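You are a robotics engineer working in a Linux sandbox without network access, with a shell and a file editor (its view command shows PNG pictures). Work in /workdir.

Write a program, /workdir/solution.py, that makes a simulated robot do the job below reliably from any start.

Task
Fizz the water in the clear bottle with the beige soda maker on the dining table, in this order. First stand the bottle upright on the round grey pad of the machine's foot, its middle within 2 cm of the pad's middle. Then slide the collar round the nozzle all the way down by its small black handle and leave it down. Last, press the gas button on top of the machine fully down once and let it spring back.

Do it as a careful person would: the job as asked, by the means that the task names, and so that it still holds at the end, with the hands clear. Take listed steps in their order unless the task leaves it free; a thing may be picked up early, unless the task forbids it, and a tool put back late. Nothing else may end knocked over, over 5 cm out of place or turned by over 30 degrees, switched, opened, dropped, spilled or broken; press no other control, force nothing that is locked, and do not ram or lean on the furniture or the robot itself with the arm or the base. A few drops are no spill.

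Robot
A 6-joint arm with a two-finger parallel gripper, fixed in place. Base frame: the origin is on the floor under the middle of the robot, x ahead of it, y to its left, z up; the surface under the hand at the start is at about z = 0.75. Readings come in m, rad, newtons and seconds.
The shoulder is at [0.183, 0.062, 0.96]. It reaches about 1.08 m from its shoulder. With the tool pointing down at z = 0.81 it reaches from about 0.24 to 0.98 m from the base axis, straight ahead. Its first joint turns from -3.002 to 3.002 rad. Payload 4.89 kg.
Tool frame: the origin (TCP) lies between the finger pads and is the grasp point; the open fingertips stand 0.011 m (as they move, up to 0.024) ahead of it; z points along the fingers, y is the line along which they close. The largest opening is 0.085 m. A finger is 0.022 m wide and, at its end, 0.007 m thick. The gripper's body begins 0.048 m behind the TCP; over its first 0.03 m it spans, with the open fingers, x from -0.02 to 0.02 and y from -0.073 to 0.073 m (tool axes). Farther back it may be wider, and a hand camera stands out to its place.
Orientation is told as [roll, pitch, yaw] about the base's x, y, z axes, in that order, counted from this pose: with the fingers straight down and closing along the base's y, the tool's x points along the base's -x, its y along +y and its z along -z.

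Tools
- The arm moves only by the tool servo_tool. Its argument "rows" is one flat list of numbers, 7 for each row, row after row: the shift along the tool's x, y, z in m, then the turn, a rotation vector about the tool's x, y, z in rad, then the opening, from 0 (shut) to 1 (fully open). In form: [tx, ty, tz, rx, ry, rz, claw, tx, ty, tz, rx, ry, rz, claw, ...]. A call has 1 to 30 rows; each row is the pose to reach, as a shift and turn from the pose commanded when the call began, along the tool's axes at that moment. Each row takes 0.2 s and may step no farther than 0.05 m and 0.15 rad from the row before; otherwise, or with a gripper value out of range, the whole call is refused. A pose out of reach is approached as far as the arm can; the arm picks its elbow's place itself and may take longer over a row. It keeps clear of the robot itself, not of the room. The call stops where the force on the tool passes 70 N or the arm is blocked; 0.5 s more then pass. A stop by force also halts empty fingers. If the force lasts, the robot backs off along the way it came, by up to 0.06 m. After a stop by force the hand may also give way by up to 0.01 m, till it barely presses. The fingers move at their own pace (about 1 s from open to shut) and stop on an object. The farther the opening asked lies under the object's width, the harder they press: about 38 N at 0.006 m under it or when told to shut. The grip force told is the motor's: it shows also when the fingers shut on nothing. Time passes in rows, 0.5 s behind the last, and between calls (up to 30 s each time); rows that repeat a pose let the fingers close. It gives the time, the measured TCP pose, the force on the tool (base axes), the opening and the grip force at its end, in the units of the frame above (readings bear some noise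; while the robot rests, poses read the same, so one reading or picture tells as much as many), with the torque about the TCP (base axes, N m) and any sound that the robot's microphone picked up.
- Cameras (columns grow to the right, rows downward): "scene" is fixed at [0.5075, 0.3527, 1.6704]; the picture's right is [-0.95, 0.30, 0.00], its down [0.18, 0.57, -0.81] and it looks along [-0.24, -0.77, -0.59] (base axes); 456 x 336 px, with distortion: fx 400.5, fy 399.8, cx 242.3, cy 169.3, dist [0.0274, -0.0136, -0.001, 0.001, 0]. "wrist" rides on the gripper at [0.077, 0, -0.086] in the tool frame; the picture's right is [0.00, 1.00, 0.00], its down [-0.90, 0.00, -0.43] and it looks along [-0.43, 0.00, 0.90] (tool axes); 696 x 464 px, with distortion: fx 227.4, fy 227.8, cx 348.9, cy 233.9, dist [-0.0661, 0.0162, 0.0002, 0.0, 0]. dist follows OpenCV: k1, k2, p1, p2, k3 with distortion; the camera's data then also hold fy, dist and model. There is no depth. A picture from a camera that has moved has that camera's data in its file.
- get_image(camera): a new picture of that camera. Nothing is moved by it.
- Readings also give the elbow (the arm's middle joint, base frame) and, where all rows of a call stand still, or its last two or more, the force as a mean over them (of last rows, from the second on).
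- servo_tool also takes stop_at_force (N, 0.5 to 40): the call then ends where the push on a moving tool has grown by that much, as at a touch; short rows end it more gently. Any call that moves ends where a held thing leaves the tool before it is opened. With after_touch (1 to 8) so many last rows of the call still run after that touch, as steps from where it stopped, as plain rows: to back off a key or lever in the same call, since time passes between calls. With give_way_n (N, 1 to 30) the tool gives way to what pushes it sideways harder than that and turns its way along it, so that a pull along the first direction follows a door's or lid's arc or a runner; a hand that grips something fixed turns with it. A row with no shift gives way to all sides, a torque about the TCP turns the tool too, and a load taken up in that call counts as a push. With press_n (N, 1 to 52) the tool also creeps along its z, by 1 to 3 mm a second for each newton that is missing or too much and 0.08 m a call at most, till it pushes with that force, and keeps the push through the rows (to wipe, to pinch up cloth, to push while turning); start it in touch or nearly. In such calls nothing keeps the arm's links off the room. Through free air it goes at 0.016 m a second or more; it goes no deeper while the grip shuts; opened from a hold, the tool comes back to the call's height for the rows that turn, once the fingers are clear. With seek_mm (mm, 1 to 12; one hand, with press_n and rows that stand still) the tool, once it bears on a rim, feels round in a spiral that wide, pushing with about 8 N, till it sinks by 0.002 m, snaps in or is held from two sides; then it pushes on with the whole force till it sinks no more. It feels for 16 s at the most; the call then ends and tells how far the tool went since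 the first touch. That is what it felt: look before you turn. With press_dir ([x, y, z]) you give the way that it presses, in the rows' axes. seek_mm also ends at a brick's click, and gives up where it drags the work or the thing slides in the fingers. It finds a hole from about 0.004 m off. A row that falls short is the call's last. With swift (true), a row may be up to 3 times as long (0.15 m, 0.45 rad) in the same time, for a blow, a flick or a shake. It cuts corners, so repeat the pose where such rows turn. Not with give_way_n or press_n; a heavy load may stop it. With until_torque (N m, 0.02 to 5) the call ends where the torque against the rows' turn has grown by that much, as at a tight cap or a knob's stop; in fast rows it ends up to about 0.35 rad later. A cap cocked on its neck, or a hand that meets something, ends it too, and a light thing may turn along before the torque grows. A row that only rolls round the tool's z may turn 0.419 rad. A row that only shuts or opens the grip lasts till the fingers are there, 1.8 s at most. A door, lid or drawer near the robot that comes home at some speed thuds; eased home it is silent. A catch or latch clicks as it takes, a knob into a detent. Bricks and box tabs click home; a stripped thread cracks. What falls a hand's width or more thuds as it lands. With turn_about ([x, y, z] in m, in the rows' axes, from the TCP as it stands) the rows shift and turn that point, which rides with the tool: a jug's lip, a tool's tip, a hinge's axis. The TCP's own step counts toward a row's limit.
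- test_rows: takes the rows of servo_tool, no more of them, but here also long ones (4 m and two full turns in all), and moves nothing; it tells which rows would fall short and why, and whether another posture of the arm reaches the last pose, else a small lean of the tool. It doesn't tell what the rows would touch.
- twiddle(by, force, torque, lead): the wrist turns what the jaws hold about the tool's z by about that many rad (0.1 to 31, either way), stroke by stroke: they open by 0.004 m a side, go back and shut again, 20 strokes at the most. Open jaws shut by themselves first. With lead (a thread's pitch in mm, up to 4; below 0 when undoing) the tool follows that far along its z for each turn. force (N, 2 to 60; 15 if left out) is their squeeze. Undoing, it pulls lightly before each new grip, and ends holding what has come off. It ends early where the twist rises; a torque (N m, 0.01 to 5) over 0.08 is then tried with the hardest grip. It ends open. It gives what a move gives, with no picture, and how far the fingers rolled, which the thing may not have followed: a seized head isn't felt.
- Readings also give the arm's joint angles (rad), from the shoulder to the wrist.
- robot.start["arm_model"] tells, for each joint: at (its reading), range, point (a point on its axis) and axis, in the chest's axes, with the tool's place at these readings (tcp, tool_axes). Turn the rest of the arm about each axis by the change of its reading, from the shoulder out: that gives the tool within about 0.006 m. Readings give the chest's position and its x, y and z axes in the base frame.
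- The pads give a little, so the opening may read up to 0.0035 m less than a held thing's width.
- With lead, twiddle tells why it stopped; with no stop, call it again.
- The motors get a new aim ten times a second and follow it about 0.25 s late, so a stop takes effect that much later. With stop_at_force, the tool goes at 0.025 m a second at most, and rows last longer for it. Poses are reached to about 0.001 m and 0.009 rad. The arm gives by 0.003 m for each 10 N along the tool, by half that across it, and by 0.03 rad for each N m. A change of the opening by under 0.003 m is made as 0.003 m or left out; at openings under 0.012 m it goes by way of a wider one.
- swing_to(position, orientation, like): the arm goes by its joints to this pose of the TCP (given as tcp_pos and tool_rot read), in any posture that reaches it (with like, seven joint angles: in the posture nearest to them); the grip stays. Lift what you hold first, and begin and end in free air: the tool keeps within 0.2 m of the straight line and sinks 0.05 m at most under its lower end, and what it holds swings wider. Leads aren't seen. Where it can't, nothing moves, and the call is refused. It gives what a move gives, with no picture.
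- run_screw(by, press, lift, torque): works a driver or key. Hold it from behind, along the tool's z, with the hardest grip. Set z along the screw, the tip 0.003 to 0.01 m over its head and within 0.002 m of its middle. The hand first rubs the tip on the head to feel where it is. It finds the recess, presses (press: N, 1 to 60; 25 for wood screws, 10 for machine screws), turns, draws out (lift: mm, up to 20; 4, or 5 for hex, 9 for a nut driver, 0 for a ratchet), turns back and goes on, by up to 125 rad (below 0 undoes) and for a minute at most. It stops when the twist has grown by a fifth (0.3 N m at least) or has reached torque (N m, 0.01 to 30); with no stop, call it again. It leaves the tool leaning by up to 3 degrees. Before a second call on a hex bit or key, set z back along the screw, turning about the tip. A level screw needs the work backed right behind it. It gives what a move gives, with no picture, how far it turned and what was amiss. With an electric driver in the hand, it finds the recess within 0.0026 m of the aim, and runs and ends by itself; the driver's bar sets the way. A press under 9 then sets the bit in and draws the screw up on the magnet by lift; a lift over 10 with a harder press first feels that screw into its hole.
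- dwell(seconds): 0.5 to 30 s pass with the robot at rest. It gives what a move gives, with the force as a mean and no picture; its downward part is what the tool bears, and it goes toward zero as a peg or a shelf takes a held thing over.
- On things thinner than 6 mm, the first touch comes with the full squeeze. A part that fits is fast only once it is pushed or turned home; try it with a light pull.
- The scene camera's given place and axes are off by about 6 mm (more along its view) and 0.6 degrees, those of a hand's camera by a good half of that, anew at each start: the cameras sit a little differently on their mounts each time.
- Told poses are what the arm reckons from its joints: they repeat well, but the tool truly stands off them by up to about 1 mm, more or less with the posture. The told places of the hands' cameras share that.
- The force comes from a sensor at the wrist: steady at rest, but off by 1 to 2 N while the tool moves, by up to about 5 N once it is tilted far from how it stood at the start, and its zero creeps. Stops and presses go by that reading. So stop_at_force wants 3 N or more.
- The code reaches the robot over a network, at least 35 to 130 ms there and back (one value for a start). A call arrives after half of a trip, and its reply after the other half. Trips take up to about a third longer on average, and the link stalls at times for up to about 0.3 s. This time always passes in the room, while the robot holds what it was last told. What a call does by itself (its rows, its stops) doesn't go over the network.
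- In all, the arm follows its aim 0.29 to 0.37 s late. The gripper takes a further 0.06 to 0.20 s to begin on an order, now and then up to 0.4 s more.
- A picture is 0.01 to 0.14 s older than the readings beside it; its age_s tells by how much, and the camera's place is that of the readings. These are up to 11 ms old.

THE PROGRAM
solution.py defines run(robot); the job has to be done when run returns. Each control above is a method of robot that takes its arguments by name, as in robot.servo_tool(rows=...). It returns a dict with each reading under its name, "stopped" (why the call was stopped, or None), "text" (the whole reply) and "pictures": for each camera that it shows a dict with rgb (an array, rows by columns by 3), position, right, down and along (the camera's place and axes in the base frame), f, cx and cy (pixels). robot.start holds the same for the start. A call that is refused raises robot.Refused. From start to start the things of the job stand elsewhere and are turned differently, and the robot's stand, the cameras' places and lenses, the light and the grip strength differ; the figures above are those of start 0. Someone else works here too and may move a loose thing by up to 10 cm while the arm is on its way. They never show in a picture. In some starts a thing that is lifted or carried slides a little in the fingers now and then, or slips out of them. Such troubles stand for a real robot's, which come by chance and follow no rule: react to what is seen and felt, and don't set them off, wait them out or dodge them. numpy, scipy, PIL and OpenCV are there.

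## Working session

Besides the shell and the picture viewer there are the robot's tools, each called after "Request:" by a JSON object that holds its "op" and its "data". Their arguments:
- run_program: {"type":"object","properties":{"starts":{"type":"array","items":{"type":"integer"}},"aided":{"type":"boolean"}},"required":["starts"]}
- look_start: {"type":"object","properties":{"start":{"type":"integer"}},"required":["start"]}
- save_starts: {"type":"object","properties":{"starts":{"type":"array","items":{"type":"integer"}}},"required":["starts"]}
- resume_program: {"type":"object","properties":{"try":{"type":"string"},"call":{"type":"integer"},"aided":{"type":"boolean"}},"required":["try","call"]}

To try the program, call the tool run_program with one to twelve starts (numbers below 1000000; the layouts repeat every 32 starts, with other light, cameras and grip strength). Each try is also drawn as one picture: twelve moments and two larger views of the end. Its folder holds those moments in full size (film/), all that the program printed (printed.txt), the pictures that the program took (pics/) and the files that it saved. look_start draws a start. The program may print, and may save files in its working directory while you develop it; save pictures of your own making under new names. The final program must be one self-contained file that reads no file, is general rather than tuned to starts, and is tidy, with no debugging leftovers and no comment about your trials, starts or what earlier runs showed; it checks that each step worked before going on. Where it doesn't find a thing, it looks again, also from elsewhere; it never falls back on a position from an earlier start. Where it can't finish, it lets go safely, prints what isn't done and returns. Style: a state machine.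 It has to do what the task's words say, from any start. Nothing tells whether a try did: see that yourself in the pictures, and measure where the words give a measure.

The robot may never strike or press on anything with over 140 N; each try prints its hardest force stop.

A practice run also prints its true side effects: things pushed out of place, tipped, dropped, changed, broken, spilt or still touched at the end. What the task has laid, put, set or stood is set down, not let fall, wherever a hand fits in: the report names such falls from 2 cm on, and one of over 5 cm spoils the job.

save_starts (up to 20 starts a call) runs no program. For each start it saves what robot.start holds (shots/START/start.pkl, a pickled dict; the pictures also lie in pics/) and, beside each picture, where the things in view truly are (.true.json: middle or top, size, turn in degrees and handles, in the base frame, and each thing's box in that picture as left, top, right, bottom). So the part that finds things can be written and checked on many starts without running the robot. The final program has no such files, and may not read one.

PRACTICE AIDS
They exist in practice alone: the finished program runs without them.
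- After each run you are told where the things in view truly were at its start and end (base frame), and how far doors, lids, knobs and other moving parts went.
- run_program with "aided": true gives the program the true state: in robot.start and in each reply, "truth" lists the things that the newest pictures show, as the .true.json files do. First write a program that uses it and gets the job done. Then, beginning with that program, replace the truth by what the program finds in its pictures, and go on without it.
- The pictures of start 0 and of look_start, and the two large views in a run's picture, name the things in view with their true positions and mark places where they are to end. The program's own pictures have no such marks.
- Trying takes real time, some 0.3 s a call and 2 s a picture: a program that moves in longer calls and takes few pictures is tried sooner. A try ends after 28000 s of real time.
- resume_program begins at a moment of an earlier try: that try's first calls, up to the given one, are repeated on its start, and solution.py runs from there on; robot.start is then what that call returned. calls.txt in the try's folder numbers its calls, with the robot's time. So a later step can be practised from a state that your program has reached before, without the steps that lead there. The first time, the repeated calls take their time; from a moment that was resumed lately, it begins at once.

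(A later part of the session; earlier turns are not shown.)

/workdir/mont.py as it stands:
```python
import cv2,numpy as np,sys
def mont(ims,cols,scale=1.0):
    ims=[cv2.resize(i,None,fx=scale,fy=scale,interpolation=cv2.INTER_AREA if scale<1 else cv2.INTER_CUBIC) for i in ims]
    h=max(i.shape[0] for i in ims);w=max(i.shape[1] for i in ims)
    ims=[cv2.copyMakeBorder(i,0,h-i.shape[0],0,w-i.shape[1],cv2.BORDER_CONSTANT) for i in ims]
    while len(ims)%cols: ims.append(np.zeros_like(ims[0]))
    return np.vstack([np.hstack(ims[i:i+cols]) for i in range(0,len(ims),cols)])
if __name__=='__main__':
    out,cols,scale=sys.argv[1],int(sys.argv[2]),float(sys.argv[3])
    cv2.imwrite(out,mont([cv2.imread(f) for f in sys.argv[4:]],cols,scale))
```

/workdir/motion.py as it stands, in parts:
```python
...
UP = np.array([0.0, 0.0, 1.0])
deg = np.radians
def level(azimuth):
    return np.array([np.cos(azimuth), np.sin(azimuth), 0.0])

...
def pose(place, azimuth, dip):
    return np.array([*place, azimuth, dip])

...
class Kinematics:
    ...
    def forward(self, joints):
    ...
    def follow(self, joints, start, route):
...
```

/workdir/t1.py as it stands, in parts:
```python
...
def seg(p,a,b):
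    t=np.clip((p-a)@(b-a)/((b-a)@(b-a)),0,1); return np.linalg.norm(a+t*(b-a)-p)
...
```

```bash
cd /workdir; python3 -c "
import pickle
r=pickle.load(open('runs/008_start0/res.pkl','rb'))
for b,azs in [((0.4,-0.227),[-50,-60,-70,-80,-100]),((0.43,-0.12),[-40,-50,-60,-70,-100]),((0.34,-0.15),[-60,-80,-100]),((0.432,-0.371),[-50,-60])]:
    for az in azs: print(b,az,r['natural',b,az][:330].replace('\n',' | '))
"
```

```text
(0.4, -0.227) -50 would fall short: row 1, 2, 3 (row 1: the arm would meet the robot's body; short by 0.02 m and 0.035 rad; no clear posture reaches the last pose from here; it does with the tool turned by [0.105, 0.157, -0.175] rad about the base axes)
(0.4, -0.227) -60 would fall short: row 2, 3 (row 2: the arm would meet the robot's body; short by 0.151 m and 0.209 rad; another posture of the arm reaches the last pose)
(0.4, -0.227) -70 would fall short: row 2 (row 2: the arm would meet the robot's body; short by 0.006 m and 0.0 rad; another posture of the arm reaches the last pose)
(0.4, -0.227) -80 would fall short: row 2, 3 (row 2: the arm would meet the robot's body; short by 0.024 m and 0.035 rad; another posture of the arm reaches the last pose)
(0.4, -0.227) -100 would fall short: row 2, 3 (row 2: the arm would meet the robot's body; short by 0.151 m and 0.209 rad; no clear posture reaches the last pose from here; it does with the tool turned by [0.262, -0.052, 0.0] rad about the base axes)
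(0.43, -0.12) -40 would fall short: row 1, 2, 3 (row 1: the arm would meet the robot's body; short by 0.017 m and 0.052 rad; no clear posture reaches the last pose from here; it does with the tool turned by [-0.07, 0.052, -0.244] rad about the base axes)
(0.43, -0.12) -50 would fall short: row 2, 3 (row 2: the arm would meet the robot's body; short by 0.139 m and 0.192 rad; another posture of the arm reaches the last pose)
(0.43, -0.12) -60 would fall short: row 2, 3 (row 2: the arm would meet the robot's body; short by 0.023 m and 0.035 rad; another posture of the arm reaches the last pose)
(0.43, -0.12) -70 would fall short: row 2, 3 (row 2: the arm would meet the robot's body; short by 0.153 m and 0.209 rad; no clear posture reaches the last pose from here; it does with the tool turned by [0.157, 0.122, -0.175] rad about the base axes)
(0.43, -0.12) -100 would fall short: row 3 (row 3: the arm would meet the robot's body; short by 0.009 m and 0.0 rad; no clear posture reaches the last pose from here; it does with the tool turned by [0.017, 0.087, -0.244] rad about the base axes)
(0.34, -0.15) -60 would fall short: row 1, 2, 3 (row 1: the arm would meet the robot's body; short by 0.014 m and 0.017 rad; no clear posture reaches the last pose from here; it does with the tool turned by [-0.192, -0.035, -0.175] rad about the base axes)
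(0.34, -0.15) -80 would fall short: row 1, 2, 3 (row 1: the arm would meet the robot's body; short by 0.03 m and 0.035 rad; no clear posture reaches the last pose from here; it does with the tool turned by [0.175, 0.087, -0.175] rad about the base axes)
(0.34, -0.15) -100 would fall short: row 3 (row 3: the arm would meet the robot's body; short by 0.045 m and 0.0 rad; no clear posture reaches the last pose from here; it does with the tool turned by [0.017, 0.087, -0.244] rad about the base axes)
(0.432, -0.371) -50 would fall short: row 2, 3 (row 2: the arm would meet the robot's body; short by 0.084 m and 0.122 rad; no clear posture reaches the last pose from here; it does with the tool turned by [-0.052, 0.07, -0.244] rad about the base axes)
(0.432, -0.371) -60 would fall short: row 2, 3 (row 2: joint 4 at its end (1 is at the shoulder); short by 0.005 m and 0.017 rad; another posture of the arm reaches the last pose)
```

```bash
cd /workdir; cat > t2.py <<'E'
from t1 import *
def dd(q):
    tcp,R,P,A=K.forward(np.array(q)); n=A[1]; w1=P[4]
    e=P[3]-n*((P[3]-P[0])@n-0.007)
    o={}
    for nm,p in dict(kn=[0,0.062,-0.065],kn2=[0,-0.062,-0.065],f=[0,0.062,-0.02],f2=[0,-0.062,-0.02],cam=[0.083,0,-0.098],box=[-0.045,0,-0.103],boxa=[-0.056,0.035,-0.12],boxb=[-0.056,-0.035,-0.12]).items():
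        x=tcp+R@p; o[nm]=(round(float(seg(x,e,w1)),3),round(float(seg(x,w1-0.05*n,w1+0.05*n)),3))
    return o
for q in [[-0.18,0.524,0,2.674,3.937,2.639,0.766],[0.232,0.216,0,2.396,3.105,2.578,1.007],[-0.084,0.66,0,2.576,4.119,2.601,0.609],[0.007,-0.164,0,2.492,2.58,2.552,1.274],[-0.466, 0.529, 0.0, 2.562, 3.953, 2.56, 0.611],[-0.101, -0.323, 0.0, 2.55, 2.594, 2.475, 1.119]]:
    print(q[4:],dd(q))
E
python3 t2.py
```

```text
[3.937, 2.639, 0.766] {'kn': (0.189, 0.19), 'kn2': (0.088, 0.073), 'f': (0.21, 0.204), 'f2': (0.126, 0.097), 'cam': (0.13, 0.126), 'box': (0.121, 0.138), 'boxa': (0.149, 0.171), 'boxb': (0.084, 0.116)}
[3.105, 2.578, 1.007] {'kn': (0.196, 0.196), 'kn2': (0.091, 0.082), 'f': (0.216, 0.211), 'f2': (0.129, 0.106), 'cam': (0.153, 0.147), 'box': (0.131, 0.131), 'boxa': (0.165, 0.165), 'boxb': (0.101, 0.101)}
[4.119, 2.601, 0.609] {'kn': (0.187, 0.191), 'kn2': (0.091, 0.08), 'f': (0.21, 0.208), 'f2': (0.13, 0.104), 'cam': (0.122, 0.119), 'box': (0.118, 0.146), 'boxa': (0.144, 0.176), 'boxb': (0.08, 0.126)}
[2.58, 2.552, 1.274] {'kn': (0.196, 0.196), 'kn2': (0.098, 0.093), 'f': (0.216, 0.211), 'f2': (0.134, 0.117), 'cam': (0.172, 0.165), 'box': (0.121, 0.121), 'boxa': (0.153, 0.153), 'boxb': (0.085, 0.084)}
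[3.953, 2.56, 0.611] {'kn': (0.195, 0.195), 'kn2': (0.097, 0.085), 'f': (0.215, 0.213), 'f2': (0.134, 0.109), 'cam': (0.127, 0.123), 'box': (0.134, 0.147), 'boxa': (0.162, 0.178), 'boxb': (0.099, 0.127)}
[2.594, 2.475, 1.119] {'kn': (0.203, 0.203), 'kn2': (0.103, 0.099), 'f': (0.224, 0.222), 'f2': (0.14, 0.125), 'cam': (0.172, 0.161), 'box': (0.131, 0.131), 'boxa': (0.163, 0.163), 'boxb': (0.096, 0.096)}
```

```bash
cd /workdir; cat > t3.py <<'E'
from motion import *
import time
d=pickle.load(open('shots/0/start.pkl','rb')); K=Kinematics(d); K.range[5,1]=2.52
Z=UP
def route(b,az,dip):
    f=level(az); h=0.132+0.035*(dip-deg(18))
    return [pose(b-0.10*f+0.44*Z,az,deg(60)),pose(b-0.09*f+(h+0.09)*Z,az,deg(42)),pose(b-0.04*f+(h+0.03)*Z,az,dip+deg(6)),pose(b-0.003*f+h*Z,az,dip)]
p0=pose([0.487, -0.2536, 1.1999],deg(-115),deg(55)); q0=[-0.529, -0.019, 0.0, 1.571, 1.616, 2.175, 1.459]
t=time.time()
for b in [(0.33,-0.15),(0.34,-0.22),(0.36,-0.13),(0.37,-0.22),(0.4,-0.227),(0.43,-0.12),(0.429,-0.195),(0.48,0.02),(0.56,-0.07),(0.76,-0.276),(0.85,-0.3),(0.432,-0.371),(0.386,-0.244)]:
    o=[]
    for dip in [18,23,28,33]:
        sc={az:K.follow(q0,p0,route(np.r_[b,0.75],deg(az),deg(dip))) for az in range(-120,-29,5)}
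        a=max(sc,key=sc.get); o.append('%d: az %d %.2f'%(dip,a,sc[a]))
    print(b,*o,sep=' | ')
print(time.time()-t)
E
python3 t3.py
```

```text
(0.33, -0.15) | 18: az -75 -0.04 | 23: az -80 -0.03 | 28: az -80 0.01 | 33: az -85 0.05
(0.34, -0.22) | 18: az -80 0.01 | 23: az -85 0.08 | 28: az -85 0.07 | 33: az -90 0.12
(0.36, -0.13) | 18: az -70 -0.02 | 23: az -70 0.01 | 28: az -75 0.05 | 33: az -80 0.08
(0.37, -0.22) | 18: az -80 0.06 | 23: az -80 0.11 | 28: az -85 0.12 | 33: az -85 0.16
(0.4, -0.227) | 18: az -75 0.13 | 23: az -75 0.14 | 28: az -80 0.19 | 33: az -80 0.20
(0.43, -0.12) | 18: az -60 0.10 | 23: az -60 0.11 | 28: az -65 0.15 | 33: az -65 0.16
(0.429, -0.195) | 18: az -70 0.15 | 23: az -70 0.17 | 28: az -75 0.18 | 33: az -75 0.23
(0.48, 0.02) | 18: az -40 0.13 | 23: az -40 0.18 | 28: az -40 0.18 | 33: az -45 0.23
(0.56, -0.07) | 18: az -45 0.30 | 23: az -45 0.32 | 28: az -45 0.33 | 33: az -45 0.34
(0.76, -0.276) | 18: az -55 0.37 | 23: az -55 0.37 | 28: az -55 0.37 | 33: az -55 0.37
(0.85, -0.3) | 18: az -30 0.36 | 23: az -30 0.36 | 28: az -30 0.36 | 33: az -30 0.36
(0.432, -0.371) | 18: az -80 0.35 | 23: az -80 0.35 | 28: az -80 0.36 | 33: az -80 0.38
(0.386, -0.244) | 18: az -80 0.12 | 23: az -80 0.16 | 28: az -80 0.16 | 33: az -85 0.21
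6.583122968673706
```

```bash
cd /workdir; cat > per.py <<'E'
from motion import *
import glob
TABLE=0.75
def unit(v): return v/np.maximum(np.linalg.norm(v,axis=-1,keepdims=True),1e-12)
def dot(a,b): return np.sum(a*b,axis=-1)

class View:
    def __init__(s,pic,hand=True):
        s.pic=pic; s.hand=hand
        s.lab=cv2.cvtColor(cv2.GaussianBlur(pic['rgb'].astype(np.float32)/255,(0,0),0.7),cv2.COLOR_RGB2Lab)
        s.place=np.array(pic['position'],float); s.axes=Rotation.from_matrix(np.array([pic['right'],pic['down'],pic['along']]).T).as_matrix()
        s.f=pic['f']
    def frame(s,mount):
        if not s.hand: return s.place,s.axes
        return s.place+s.axes@mount[:3], s.axes@Rotation.from_rotvec(mount[3:]).as_matrix()
    def pixels(s,rays):
        z=np.maximum(rays[...,2],1e-6); x=np.clip(rays[...,0]/z,-3,3); y=np.clip(rays[...,1]/z,-3,3)
        k1,k2,p1,p2,k3=s.pic['dist']; r2=x*x+y*y; g=1+r2*(k1+r2*(k2+r2*k3))
        u=s.f*(x*g+2*p1*x*y+p2*(r2+2*x*x))+s.pic['cx']; v=s.pic['fy']*(y*g+p1*(r2+2*y*y)+2*p2*x*y)+s.pic['cy']
        h,w=s.lab.shape[:2]
        ok=(rays[...,2]>0)&(r2<5)&(u>1)&(u<w-2)&(v>1)&(v<h-2)
        if s.hand: ok&=(y<0.15)|((np.abs(x)<0.3)&(y<0.62))
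        return u,v,ok
    def colours(s,rays):
        u,v,ok=s.pixels(rays)
        from scipy.ndimage import map_coordinates
        return np.stack([map_coordinates(s.lab[...,c],[v,u],order=1,mode='nearest') for c in range(3)],-1),ok

def line(a,b,out,n,r=0.0,limit=0.7):
    a,b=np.array(a,float),np.array(b,float)
    return [[*(a+(b-a)*t),*unit(b-a),*unit(np.array(out,float)),r,limit] for t in (np.arange(n)+0.5)/n]
def ring(r,z,n,up=0.0,limit=-1.0,round_=0.0):
    return [[*(r*level(a)+z*UP),*level(a+np.pi/2),*unit(level(a)+up*UP),round_,limit] for a in np.arange(n)*2*np.pi/n]
def box(lo,hi,r,edges,step=0.012):
    """edges: outward directions such as (1,1,0); the edge runs along the zero"""
    lo,hi=np.array(lo)+r,np.array(hi)-r; out=[]
    for e in edges:
        e=np.array(e); a=np.where(e>0,hi,lo); b=np.where(e<0,lo,hi)
        out+=line(a,b,e,EDGE_N.setdefault((tuple(e),round(r,2),round(lo[2],1)),max(2,int(np.linalg.norm(b-a)/step))),r)
    return out
EDGE_N={}
def outline(model,pose_,eye):
    x,y,z,yaw=pose_; c,s_=np.cos(yaw),np.sin(yaw); R=np.array([[c,-s_,0],[s_,c,0],[0,0,1]])
    P=model[:,:3]@R.T+[x,y,z]-eye; T=model[:,3:6]@R.T; O=model[:,6:9]@R.T; r=model[:,9]
    N=np.cross(T,P); d=np.linalg.norm(N,axis=1); N/=d[:,None]; N*=np.where(dot(N,O)<0,-1,1)[:,None]
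    sin=np.minimum(r/d,0.9); toward=unit(P-dot(P,T)[:,None]*T)
    N=N*np.sqrt(1-sin**2)[:,None]-toward*sin[:,None]
    return unit(P+r[:,None]*N),N,dot(N,O)>model[:,10]
def match(view,model,pose_,mount,reach):
    eye,A=view.frame(mount); ray,N,ok=outline(model,pose_,eye); ray,N=ray@A,N@A
    px=(ray[:,2]**1.5/view.f)[:,None]; T=np.cross(ray,N)
    k=np.arange(-reach-1,reach+1.01,0.5)
    rays=ray[:,None,None]+(N*px)[:,None,None]*k[:,None,None]+(T*px)[:,None,None]*np.array([-1.5,0,1.5])[:,None]
    col,seen=view.colours(rays); col=col.mean(2)*WEIGHT; ok&=seen.all((1,2))
    g=np.linalg.norm(col[:,3:]-col[:,:-3],axis=-1); kk=(k[3:]+k[:-3])/2
    peak=(g[:,1:-1]>=g[:,2:])&(g[:,1:-1]>g[:,:-2])
    sc=np.where(peak,np.sqrt(g[:,1:-1])*np.exp(-0.5*(kk[1:-1]/(0.8*reach))**2),0); i=sc.argmax(1)+1; n=np.arange(len(i))
    a,b,c=g[n,i-1],g[n,i],g[n,i+1]; off=kk[i]+0.25*(a-c)/np.minimum(a-2*b+c,-1e-6)
    ok&=(sc.max(1)>0)
    return ok,unit(ray+N*px*off[:,None]),off,b
WEIGHT=np.array([1,1.5,1.5])
def resid(view,model,pose_,mount,rays):
    eye,A=view.frame(mount); _,N,_=outline(model,pose_,eye)
    return dot(N@A,rays)*view.f
def load(pat='runs/00[67]_start*'):
    D={}
    for d in sorted(glob.glob(pat)):
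        D[d.split('/')[1]]={(s[0],s[1]):s for s in pickle.load(open(d+'/shots.pkl','rb'))}
    return D
def draw(view,model,pose_,mount,k=4,pad=20,m=None):
    eye,A=view.frame(mount); ray,N,ok=outline(model,pose_,eye); u,v,o=view.pixels(ray@A); ok&=o
    x0,x1,y0,y1=int(max(0,u[ok].min()-pad)),int(u[ok].max()+pad),int(max(0,v[ok].min()-pad)),int(v[ok].max()+pad)
    im=cv2.resize(view.pic['rgb'][y0:y1,x0:x1,::-1],None,fx=k,fy=k,interpolation=cv2.INTER_CUBIC)
    for a,b in zip(u[ok],v[ok]): cv2.circle(im,(int((a-x0+.5)*k),int((b-y0+.5)*k)),2,(255,0,0),-1)
    return cv2.rotate(im,cv2.ROTATE_180) if view.hand else im
E
cat > fitm.py <<'E'
from per import *
from mont import mont
G=dict(fx0=-.152,fx1=.058,fy=.062,fz=.012,pr=.042,bx0=-.042,bx1=-.003,by=.02,bz=.391,hx0=-.148,hx1=.045,hy=.05,hz0=.325,hz1=.385,hr=.02,cx0=-.148,cx1=-.058,cy=.05,cr=.02,tx=.062,ty=.014,tz0=.285,tz1=.295,kr=.03,kz=.272)
def machine(g):
    g=type('G',(),g); parts={}
    parts['pad']=ring(g.pr,0.014,28)
    parts['footb']=line([g.fx1,-.05,0],[g.fx1,.05,0],(1,0,-1),10)+sum([line([-.14,s*g.fy,0],[.05,s*g.fy,0],(0,s,-1),14) for s in(-1,1)],[])
    parts['foott']=sum([line([-.04,s*g.fy,g.fz],[.05,s*g.fy,g.fz],(0,s,1),8) for s in(-1,1)],[])+line([g.fx1,-.05,g.fz],[g.fx1,.05,g.fz],(1,0,1),10)
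    parts['button']=box([g.bx0,-g.by,.385],[g.bx1,g.by,g.bz],0,[(1,0,1),(-1,0,1),(0,1,1),(0,-1,1),(1,0,-1),(0,1,-1),(0,-1,-1)],0.008)
    parts['head']=box([g.hx0,-g.hy,g.hz0],[g.hx1,g.hy,g.hz1],g.hr,[(-1,0,1),(0,1,1),(0,-1,1),(1,1,0),(1,-1,0),(1,0,-1),(1,0,1)])
    parts['col']=box([g.cx0,-g.cy,0.02],[g.cx1,g.cy,.29],g.cr,[(1,1,0),(1,-1,0),(-1,1,0),(-1,-1,0)],0.016)
    parts['tab']=line([g.tx,-.01,g.tz0],[g.tx,.01,g.tz0],(1,0,-1),4)+sum([line([.038,s*g.ty,z],[.057,s*g.ty,z],(0,s,o),3) for s in(-1,1) for z,o in((g.tz0,-1),(g.tz1,1))],[])
    return np.array(sum(parts.values(),[])),np.array(sum([[k]*len(v) for k,v in parts.items()],[]))
def truepose(S):
    t=S['start','wrist'][3]['soda maker foot']; return np.array([*t['top'][:2],0.75,deg(t['yaw']-90)])
if __name__=='__main__':
    D=load(); S=D['007_start4']; M,_=machine(G)
    ims=[draw(View(S[t,'wrist'][2]),M,truepose(S),np.zeros(6),3) for t in ['survey0','survey1','survey2','abovebutton']]
    cv2.imwrite('v/a.png',np.hstack([cv2.copyMakeBorder(i,0,max(j.shape[0] for j in ims)-i.shape[0],0,4,0) for i in ims]))
E
python3 fitm.py
```

```text
(no output)
```

View /workdir/v/a.png

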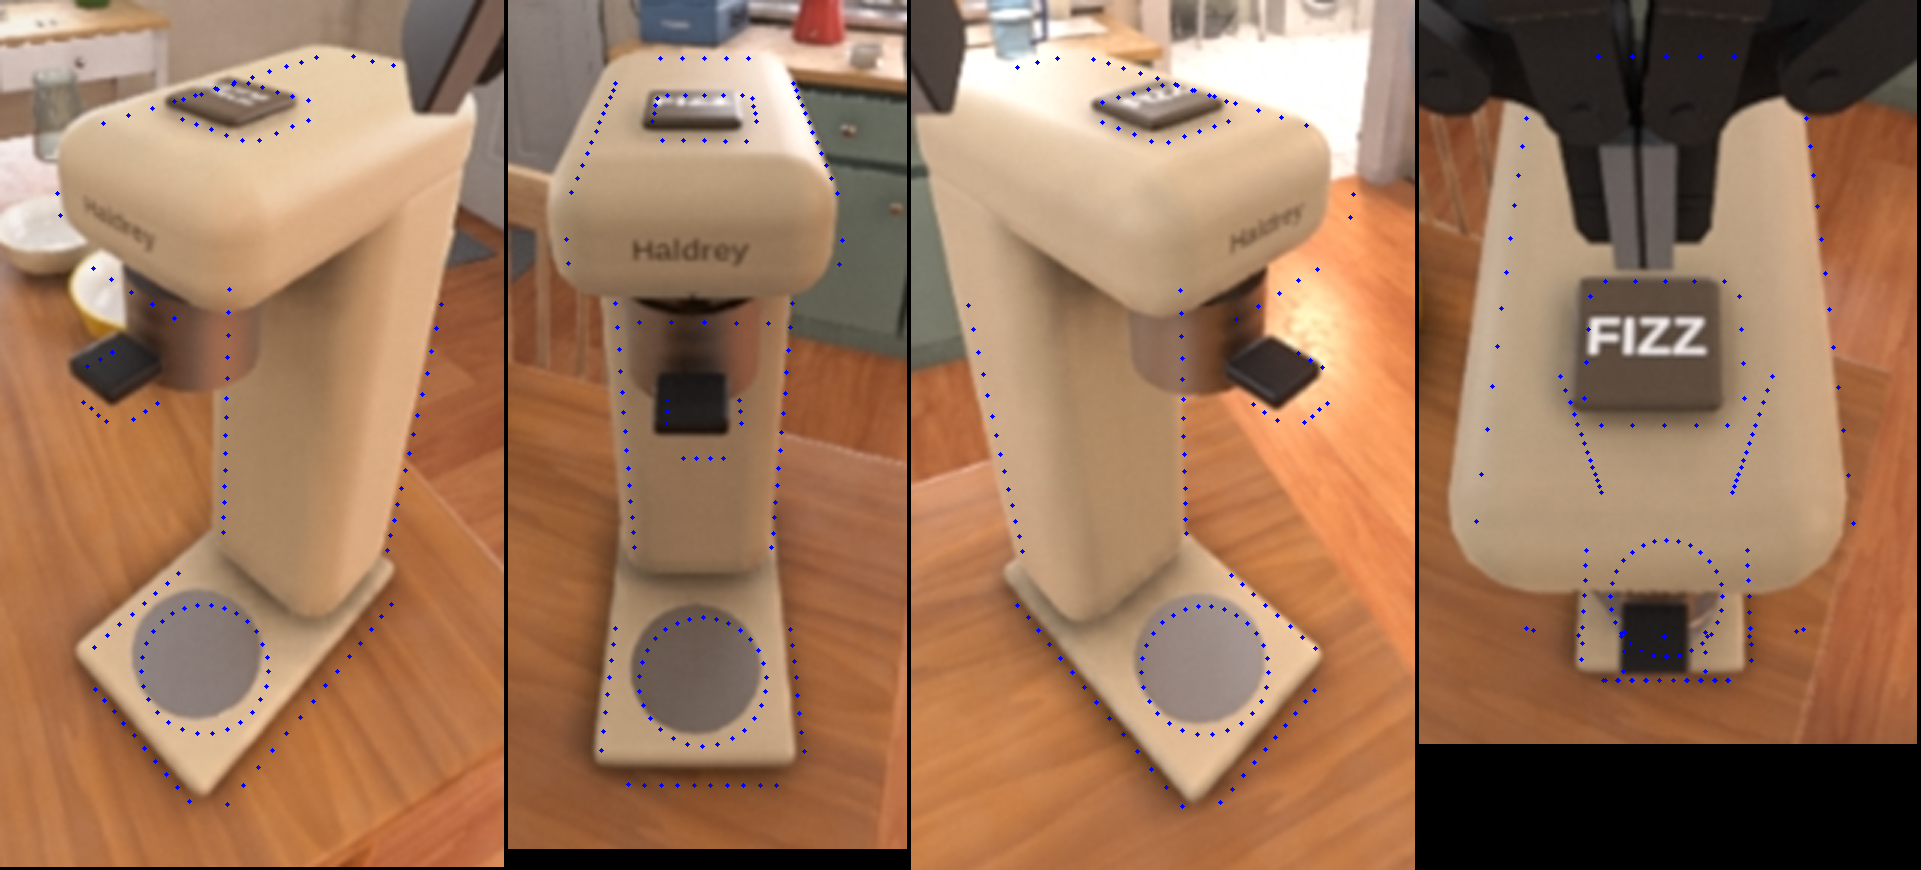

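```bash
cd /workdir; cat > fitm2.py <<'E'
from fitm import *
np.set_printoptions(precision=2,suppress=True,linewidth=200)
D=load(); G['tx']=0.06; G['hz0']=0.33
V={k:[View(S[t,'wrist'][2]) for t in ['start','survey0','survey1','survey2']] for k,S in D.items()}
P={k:truepose(S) for k,S in D.items()}; mounts={k:np.zeros(6) for k in D}
SIG=np.array([.0035]*3+[.006]*3)
keys=[k for k in G if k not in('kr','kz','fx0','bz')]
def fitmount(k,M,reach):
    ms=[match(v,M,P[k],mounts[k],reach) for v in V[k]]
    f=lambda m:np.concatenate([resid(v,M[o],P[k],m*SIG,r[o]) for v,(o,r,_,_) in zip(V[k],ms)]+[m*0.5])
    mounts[k]=least_squares(f,mounts[k]/SIG,loss='cauchy',f_scale=reach/5).x*SIG
    return ms
M,names=machine(G)
for reach in [10,7,5,4,3,3,2.5,2.5,2.5]:
    M,names=machine(G)
    MS={k:fitmount(k,M,reach) for k in D}
    if reach>7: continue
    ks=list(D)
    def f(x):
        g=dict(G); g.update(zip(keys,x[:len(keys)]/1000)); M2,_=machine(g); out=[]
        for i,k in enumerate(ks):
            m=x[len(keys)+6*i:len(keys)+6*i+6]
            out+=[resid(v,M2[o],P[k],m*SIG,r[o]) for v,(o,r,_,_) in zip(V[k],MS[k])]+[m*0.5]
        return np.concatenate(out+[(x[:len(keys)]-x0[:len(keys)])*0.3])
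    x0=np.r_[[G[k]*1000 for k in keys],np.concatenate([mounts[k]/SIG for k in ks])]
    x=least_squares(f,x0,loss='cauchy',f_scale=reach/6,max_nfev=6,diff_step=1e-4).x
    G.update(zip(keys,x[:len(keys)]/1000))
    for i,k in enumerate(ks): mounts[k]=x[len(keys)+6*i:len(keys)+6*i+6]*SIG
print({k:round(float(v),4) for k,v in G.items()})
for k in D: print(k,mounts[k][:3]*1000,np.degrees(mounts[k][3:]))
print('mean',np.mean(list(mounts.values()),0)*1000)
M,names=machine(G)
for vi in range(4):
  R={}
  for k in D:
    o,r,off,g=match(V[k][vi],M,P[k],mounts[k],2.5)
    for n,a in zip(names[o],off[o]): R.setdefault(str(n),[]).append(a)
  print(vi,{n:'%.2f/%.2f'%(np.median(a),np.median(np.abs(a))) for n,a in R.items()})
pickle.dump((G,mounts),open('model.pkl','wb'))
k='007_start6'; ims=[draw(v,M,P[k],mounts[k],3) for v in V[k][1:]]
cv2.imwrite('v/a.png',np.hstack([cv2.copyMakeBorder(i,0,max(j.shape[0] for j in ims)-i.shape[0],0,4,0) for i in ims]))
E
time python3 fitm2.py
```

```text
Traceback (most recent call last):
  File "/workdir/fitm2.py", line 26, in <module>
    x=least_squares(f,x0,loss='cauchy',f_scale=reach/6,max_nfev=6,diff_step=1e-4).x
      ~~~~~~~~~~~~~^^^^^^^^^^^^^^^^^^^^^^^^^^^^^^^^^^^^^^^^^^^^^^^^^^^^^^^^^^^^^^
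  File "/workdir/fitm2.py", line 23, in f
    out+=[resid(v,M2[o],P[k],m*SIG,r[o]) for v,(o,r,_,_) in zip(V[k],MS[k])]+[m*0.5]
                  ~~^^^
IndexError: boolean index did not match indexed array along axis 0; size of axis is 329 but size of corresponding boolean axis is 238

real	0m2.388s
user	0m2.458s
sys	0m0.289s
```

View /workdir/v/a.png

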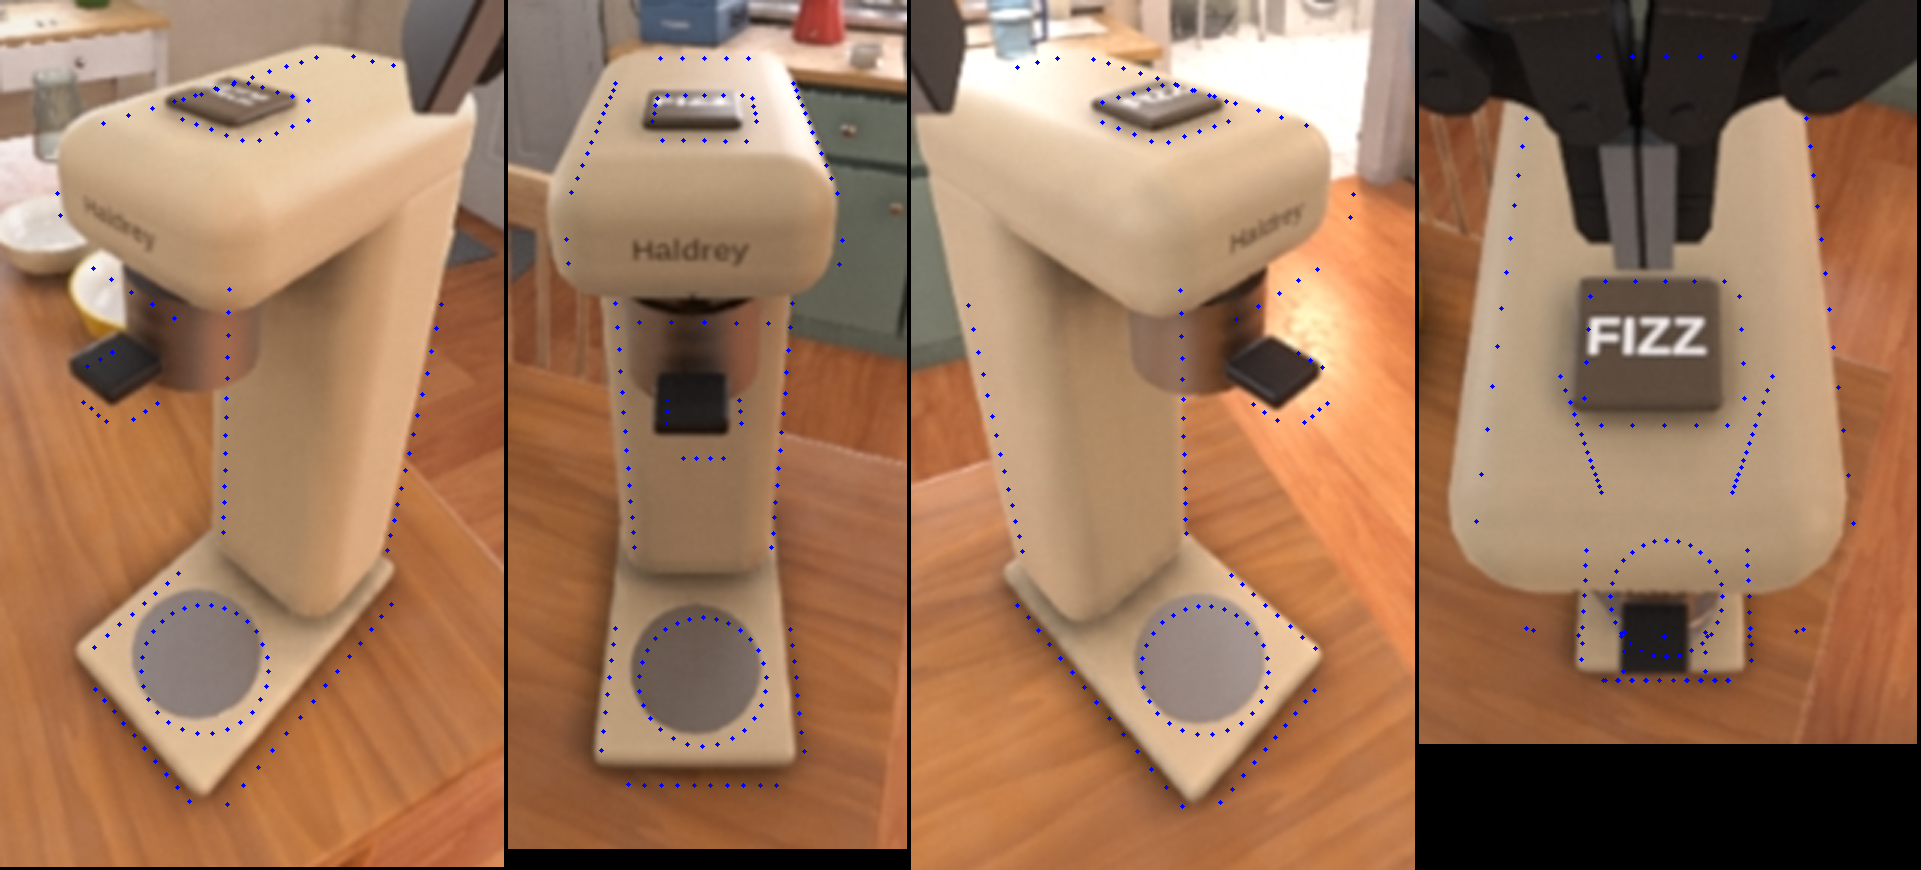

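```bash
cd /workdir && ls && cat motion.py && cat per.py
```

```text
exp1.py
exp2.py
exp3.py
exp4.py
fitm.py
fitm2.py
kin.py
lib.py
mont.py
motion.py
per.py
pics
runs
shots
solution.py
start0
t1.py
t2.py
t3.py
tab.py
v
vis.py
import numpy as np, cv2, pickle
from scipy.spatial.transform import Rotation
from scipy.optimize import least_squares
UP = np.array([0.0, 0.0, 1.0])
deg = np.radians

def level(azimuth):
    return np.array([np.cos(azimuth), np.sin(azimuth), 0.0])

def tool_axes(roll, pitch, yaw):
    return Rotation.from_euler("xyz", [roll, pitch, yaw]).as_matrix() * [-1, 1, -1]

def pose(place, azimuth, dip):
    return np.array([*place, azimuth, dip])

def axes_of(p):
    return tool_axes(0.0, p[4] - np.pi / 2, p[3])

class Kinematics:
    def __init__(self, start):
        model = start["arm_model"]
        self.zero, self.points, self.axes = (np.array(model[k]) for k in ("at", "point", "axis"))
        self.range = np.array(model["range"])
        self.moving = self.range[:, 1] > self.range[:, 0]
        chest = np.array(start["chest position"])
        self.points = self.points + chest
        self.tcp, self.tool = np.array(model["tcp"]) + chest, np.array(model["tool_axes"]).T

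    def forward(self, joints):
        turns = Rotation.from_rotvec(self.axes * (joints - self.zero)[:, None]).as_matrix()
        R, t, points, axes = np.eye(3), np.zeros(3), [], []
        for point, axis, turn in zip(self.points, self.axes, turns):
            points.append(R @ point + t)
            axes.append(R @ axis)
            t, R = t + R @ (point - turn @ point), R @ turn
        return R @ self.tcp + t, R @ self.tool, np.array(points), np.array(axes)

    def follow(self, joints, start, route):
        joints, slack = np.array(joints, float), np.inf
        for goal in route:
            steps = int(max(np.linalg.norm((goal - start)[:3]) / 0.04, np.abs(goal - start)[3:].max() / 0.15)) + 1
            for p in np.linspace(start, goal, steps + 1)[1:]:
                want = axes_of(p)
                for _ in range(8):
                    tcp, tool, points, axes = self.forward(joints)
                    miss = np.r_[p[:3] - tcp, Rotation.from_matrix(want @ tool.T).as_rotvec()]
                    if np.abs(miss).max() < 1e-3:
                        break
                    J = np.vstack([np.cross(axes, tcp - points).T, axes.T])
                    joints += J.T @ np.linalg.solve(J @ J.T + 1e-4 * np.eye(6), miss)
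                else:
                    return -1.0
                room = np.minimum(joints - self.range[:, 0], self.range[:, 1] - joints)
                slack = min(slack, room[self.moving].min())
            start = goal
        return slack

class Hand:
    def __init__(self, robot):
        self.robot, self.reading, self.claw = robot, robot.start, 1.0
        self.adopt_reading()
    def adopt_reading(self):
        self.axes = tool_axes(*self.reading["tool_rot"])
        across, along = self.axes[:, 1], self.axes[:, 2]
        azimuth = np.arctan2(-across[0], across[1])
        self.pose = pose(self.place, azimuth, np.arctan2(-along[2], along @ level(azimuth)))
    @property
    def place(self): return np.array(self.reading["tcp_pos"])
    def go(self, goal, speed=0.2, claw=None, settle=0, **guard):
        self.claw = self.claw if claw is None else claw
        span = goal - self.pose
        length = max(np.linalg.norm(span[:3]), 0.3 * np.linalg.norm(span[3:]))
        count = int(1.5 * length / (0.2 * speed)) + 1
        share = np.r_[np.linspace(0, 1, count + 1)[1:], np.ones(settle)]
        path = self.pose + np.outer(share ** 2 * (3 - 2 * share), span)
        for i in range(0, len(path), 30):
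            part = path[i:i + 30]
            rows = [[*self.axes.T @ (p[:3] - self.pose[:3]), *Rotation.from_matrix(self.axes.T @ axes_of(p)).as_rotvec(), self.claw] for p in part]
            self.reading = self.robot.servo_tool(rows=np.ravel(rows).tolist(), **guard)
            if self.reading["stopped"]:
                self.adopt_reading(); return False
            self.pose, self.axes = part[-1], axes_of(part[-1])
        return True
    def shift(self, by, **how):
        return self.go(self.pose + [*by, 0, 0], **how)
def truth(r):
    t=r['truth']
    if isinstance(t,dict): t=t.get('things',t)
    return {x['name']:x for x in t}
from motion import *
import glob
TABLE=0.75
def unit(v): return v/np.maximum(np.linalg.norm(v,axis=-1,keepdims=True),1e-12)
def dot(a,b): return np.sum(a*b,axis=-1)

class View:
    def __init__(s,pic,hand=True):
        s.pic=pic; s.hand=hand
        s.lab=cv2.cvtColor(cv2.GaussianBlur(pic['rgb'].astype(np.float32)/255,(0,0),0.7),cv2.COLOR_RGB2Lab)
        s.place=np.array(pic['position'],float); s.axes=Rotation.from_matrix(np.array([pic['right'],pic['down'],pic['along']]).T).as_matrix()
        s.f=pic['f']
    def frame(s,mount):
        if not s.hand: return s.place,s.axes
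        return s.place+s.axes@mount[:3], s.axes@Rotation.from_rotvec(mount[3:]).as_matrix()
    def pixels(s,rays):
        z=np.maximum(rays[...,2],1e-6); x=np.clip(rays[...,0]/z,-3,3); y=np.clip(rays[...,1]/z,-3,3)
        k1,k2,p1,p2,k3=s.pic['dist']; r2=x*x+y*y; g=1+r2*(k1+r2*(k2+r2*k3))
        u=s.f*(x*g+2*p1*x*y+p2*(r2+2*x*x))+s.pic['cx']; v=s.pic['fy']*(y*g+p1*(r2+2*y*y)+2*p2*x*y)+s.pic['cy']
        h,w=s.lab.shape[:2]
        ok=(rays[...,2]>0)&(r2<5)&(u>1)&(u<w-2)&(v>1)&(v<h-2)
        if s.hand: ok&=(y<0.15)|((np.abs(x)<0.3)&(y<0.62))
        return u,v,ok
    def colours(s,rays):
        u,v,ok=s.pixels(rays)
        from scipy.ndimage import map_coordinates
        return np.stack([map_coordinates(s.lab[...,c],[v,u],order=1,mode='nearest') for c in range(3)],-1),ok

def line(a,b,out,n,r=0.0,limit=0.7):
    a,b=np.array(a,float),np.array(b,float)
    return [[*(a+(b-a)*t),*unit(b-a),*unit(np.array(out,float)),r,limit] for t in (np.arange(n)+0.5)/n]
def ring(r,z,n,up=0.0,limit=-1.0,round_=0.0):
    return [[*(r*level(a)+z*UP),*level(a+np.pi/2),*unit(level(a)+up*UP),round_,limit] for a in np.arange(n)*2*np.pi/n]
def box(lo,hi,r,edges,step=0.012):
    """edges: outward directions such as (1,1,0); the edge runs along the zero"""
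    lo,hi=np.array(lo)+r,np.array(hi)-r; out=[]
    for e in edges:
        e=np.array(e); a=np.where(e>0,hi,lo); b=np.where(e<0,lo,hi)
        out+=line(a,b,e,EDGE_N.setdefault((tuple(e),round(r,2),round(lo[2],1)),max(2,int(np.linalg.norm(b-a)/step))),r)
    return out
EDGE_N={}
def outline(model,pose_,eye):
    x,y,z,yaw=pose_; c,s_=np.cos(yaw),np.sin(yaw); R=np.array([[c,-s_,0],[s_,c,0],[0,0,1]])
    P=model[:,:3]@R.T+[x,y,z]-eye; T=model[:,3:6]@R.T; O=model[:,6:9]@R.T; r=model[:,9]
    N=np.cross(T,P); d=np.linalg.norm(N,axis=1); N/=d[:,None]; N*=np.where(dot(N,O)<0,-1,1)[:,None]
    sin=np.minimum(r/d,0.9); toward=unit(P-dot(P,T)[:,None]*T)
    N=N*np.sqrt(1-sin**2)[:,None]-toward*sin[:,None]
    return unit(P+r[:,None]*N),N,dot(N,O)>model[:,10]
def match(view,model,pose_,mount,reach):
    eye,A=view.frame(mount); ray,N,ok=outline(model,pose_,eye); ray,N=ray@A,N@A
    px=(ray[:,2]**1.5/view.f)[:,None]; T=np.cross(ray,N)
    k=np.arange(-reach-1,reach+1.01,0.5)
    rays=ray[:,None,None]+(N*px)[:,None,None]*k[:,None,None]+(T*px)[:,None,None]*np.array([-1.5,0,1.5])[:,None]
    col,seen=view.colours(rays); col=col.mean(2)*WEIGHT; ok&=seen.all((1,2))
    g=np.linalg.norm(col[:,3:]-col[:,:-3],axis=-1); kk=(k[3:]+k[:-3])/2
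    peak=(g[:,1:-1]>=g[:,2:])&(g[:,1:-1]>g[:,:-2])
    sc=np.where(peak,np.sqrt(g[:,1:-1])*np.exp(-0.5*(kk[1:-1]/(0.8*reach))**2),0); i=sc.argmax(1)+1; n=np.arange(len(i))
    a,b,c=g[n,i-1],g[n,i],g[n,i+1]; off=kk[i]+0.25*(a-c)/np.minimum(a-2*b+c,-1e-6)
    ok&=(sc.max(1)>0)
    return ok,unit(ray+N*px*off[:,None]),off,b
WEIGHT=np.array([1,1.5,1.5])
def resid(view,model,pose_,mount,rays):
    eye,A=view.frame(mount); _,N,_=outline(model,pose_,eye)
    return dot(N@A,rays)*view.f
def load(pat='runs/00[67]_start*'):
    D={}
    for d in sorted(glob.glob(pat)):
        D[d.split('/')[1]]={(s[0],s[1]):s for s in pickle.load(open(d+'/shots.pkl','rb'))}
    return D
def draw(view,model,pose_,mount,k=4,pad=20,m=None):
    eye,A=view.frame(mount); ray,N,ok=outline(model,pose_,eye); u,v,o=view.pixels(ray@A); ok&=o
    x0,x1,y0,y1=int(max(0,u[ok].min()-pad)),int(u[ok].max()+pad),int(max(0,v[ok].min()-pad)),int(v[ok].max()+pad)
    im=cv2.resize(view.pic['rgb'][y0:y1,x0:x1,::-1],None,fx=k,fy=k,interpolation=cv2.INTER_CUBIC)
    for a,b in zip(u[ok],v[ok]): cv2.circle(im,(int((a-x0+.5)*k),int((b-y0+.5)*k)),2,(255,0,0),-1)
    return cv2.rotate(im,cv2.ROTATE_180) if view.hand else im
```

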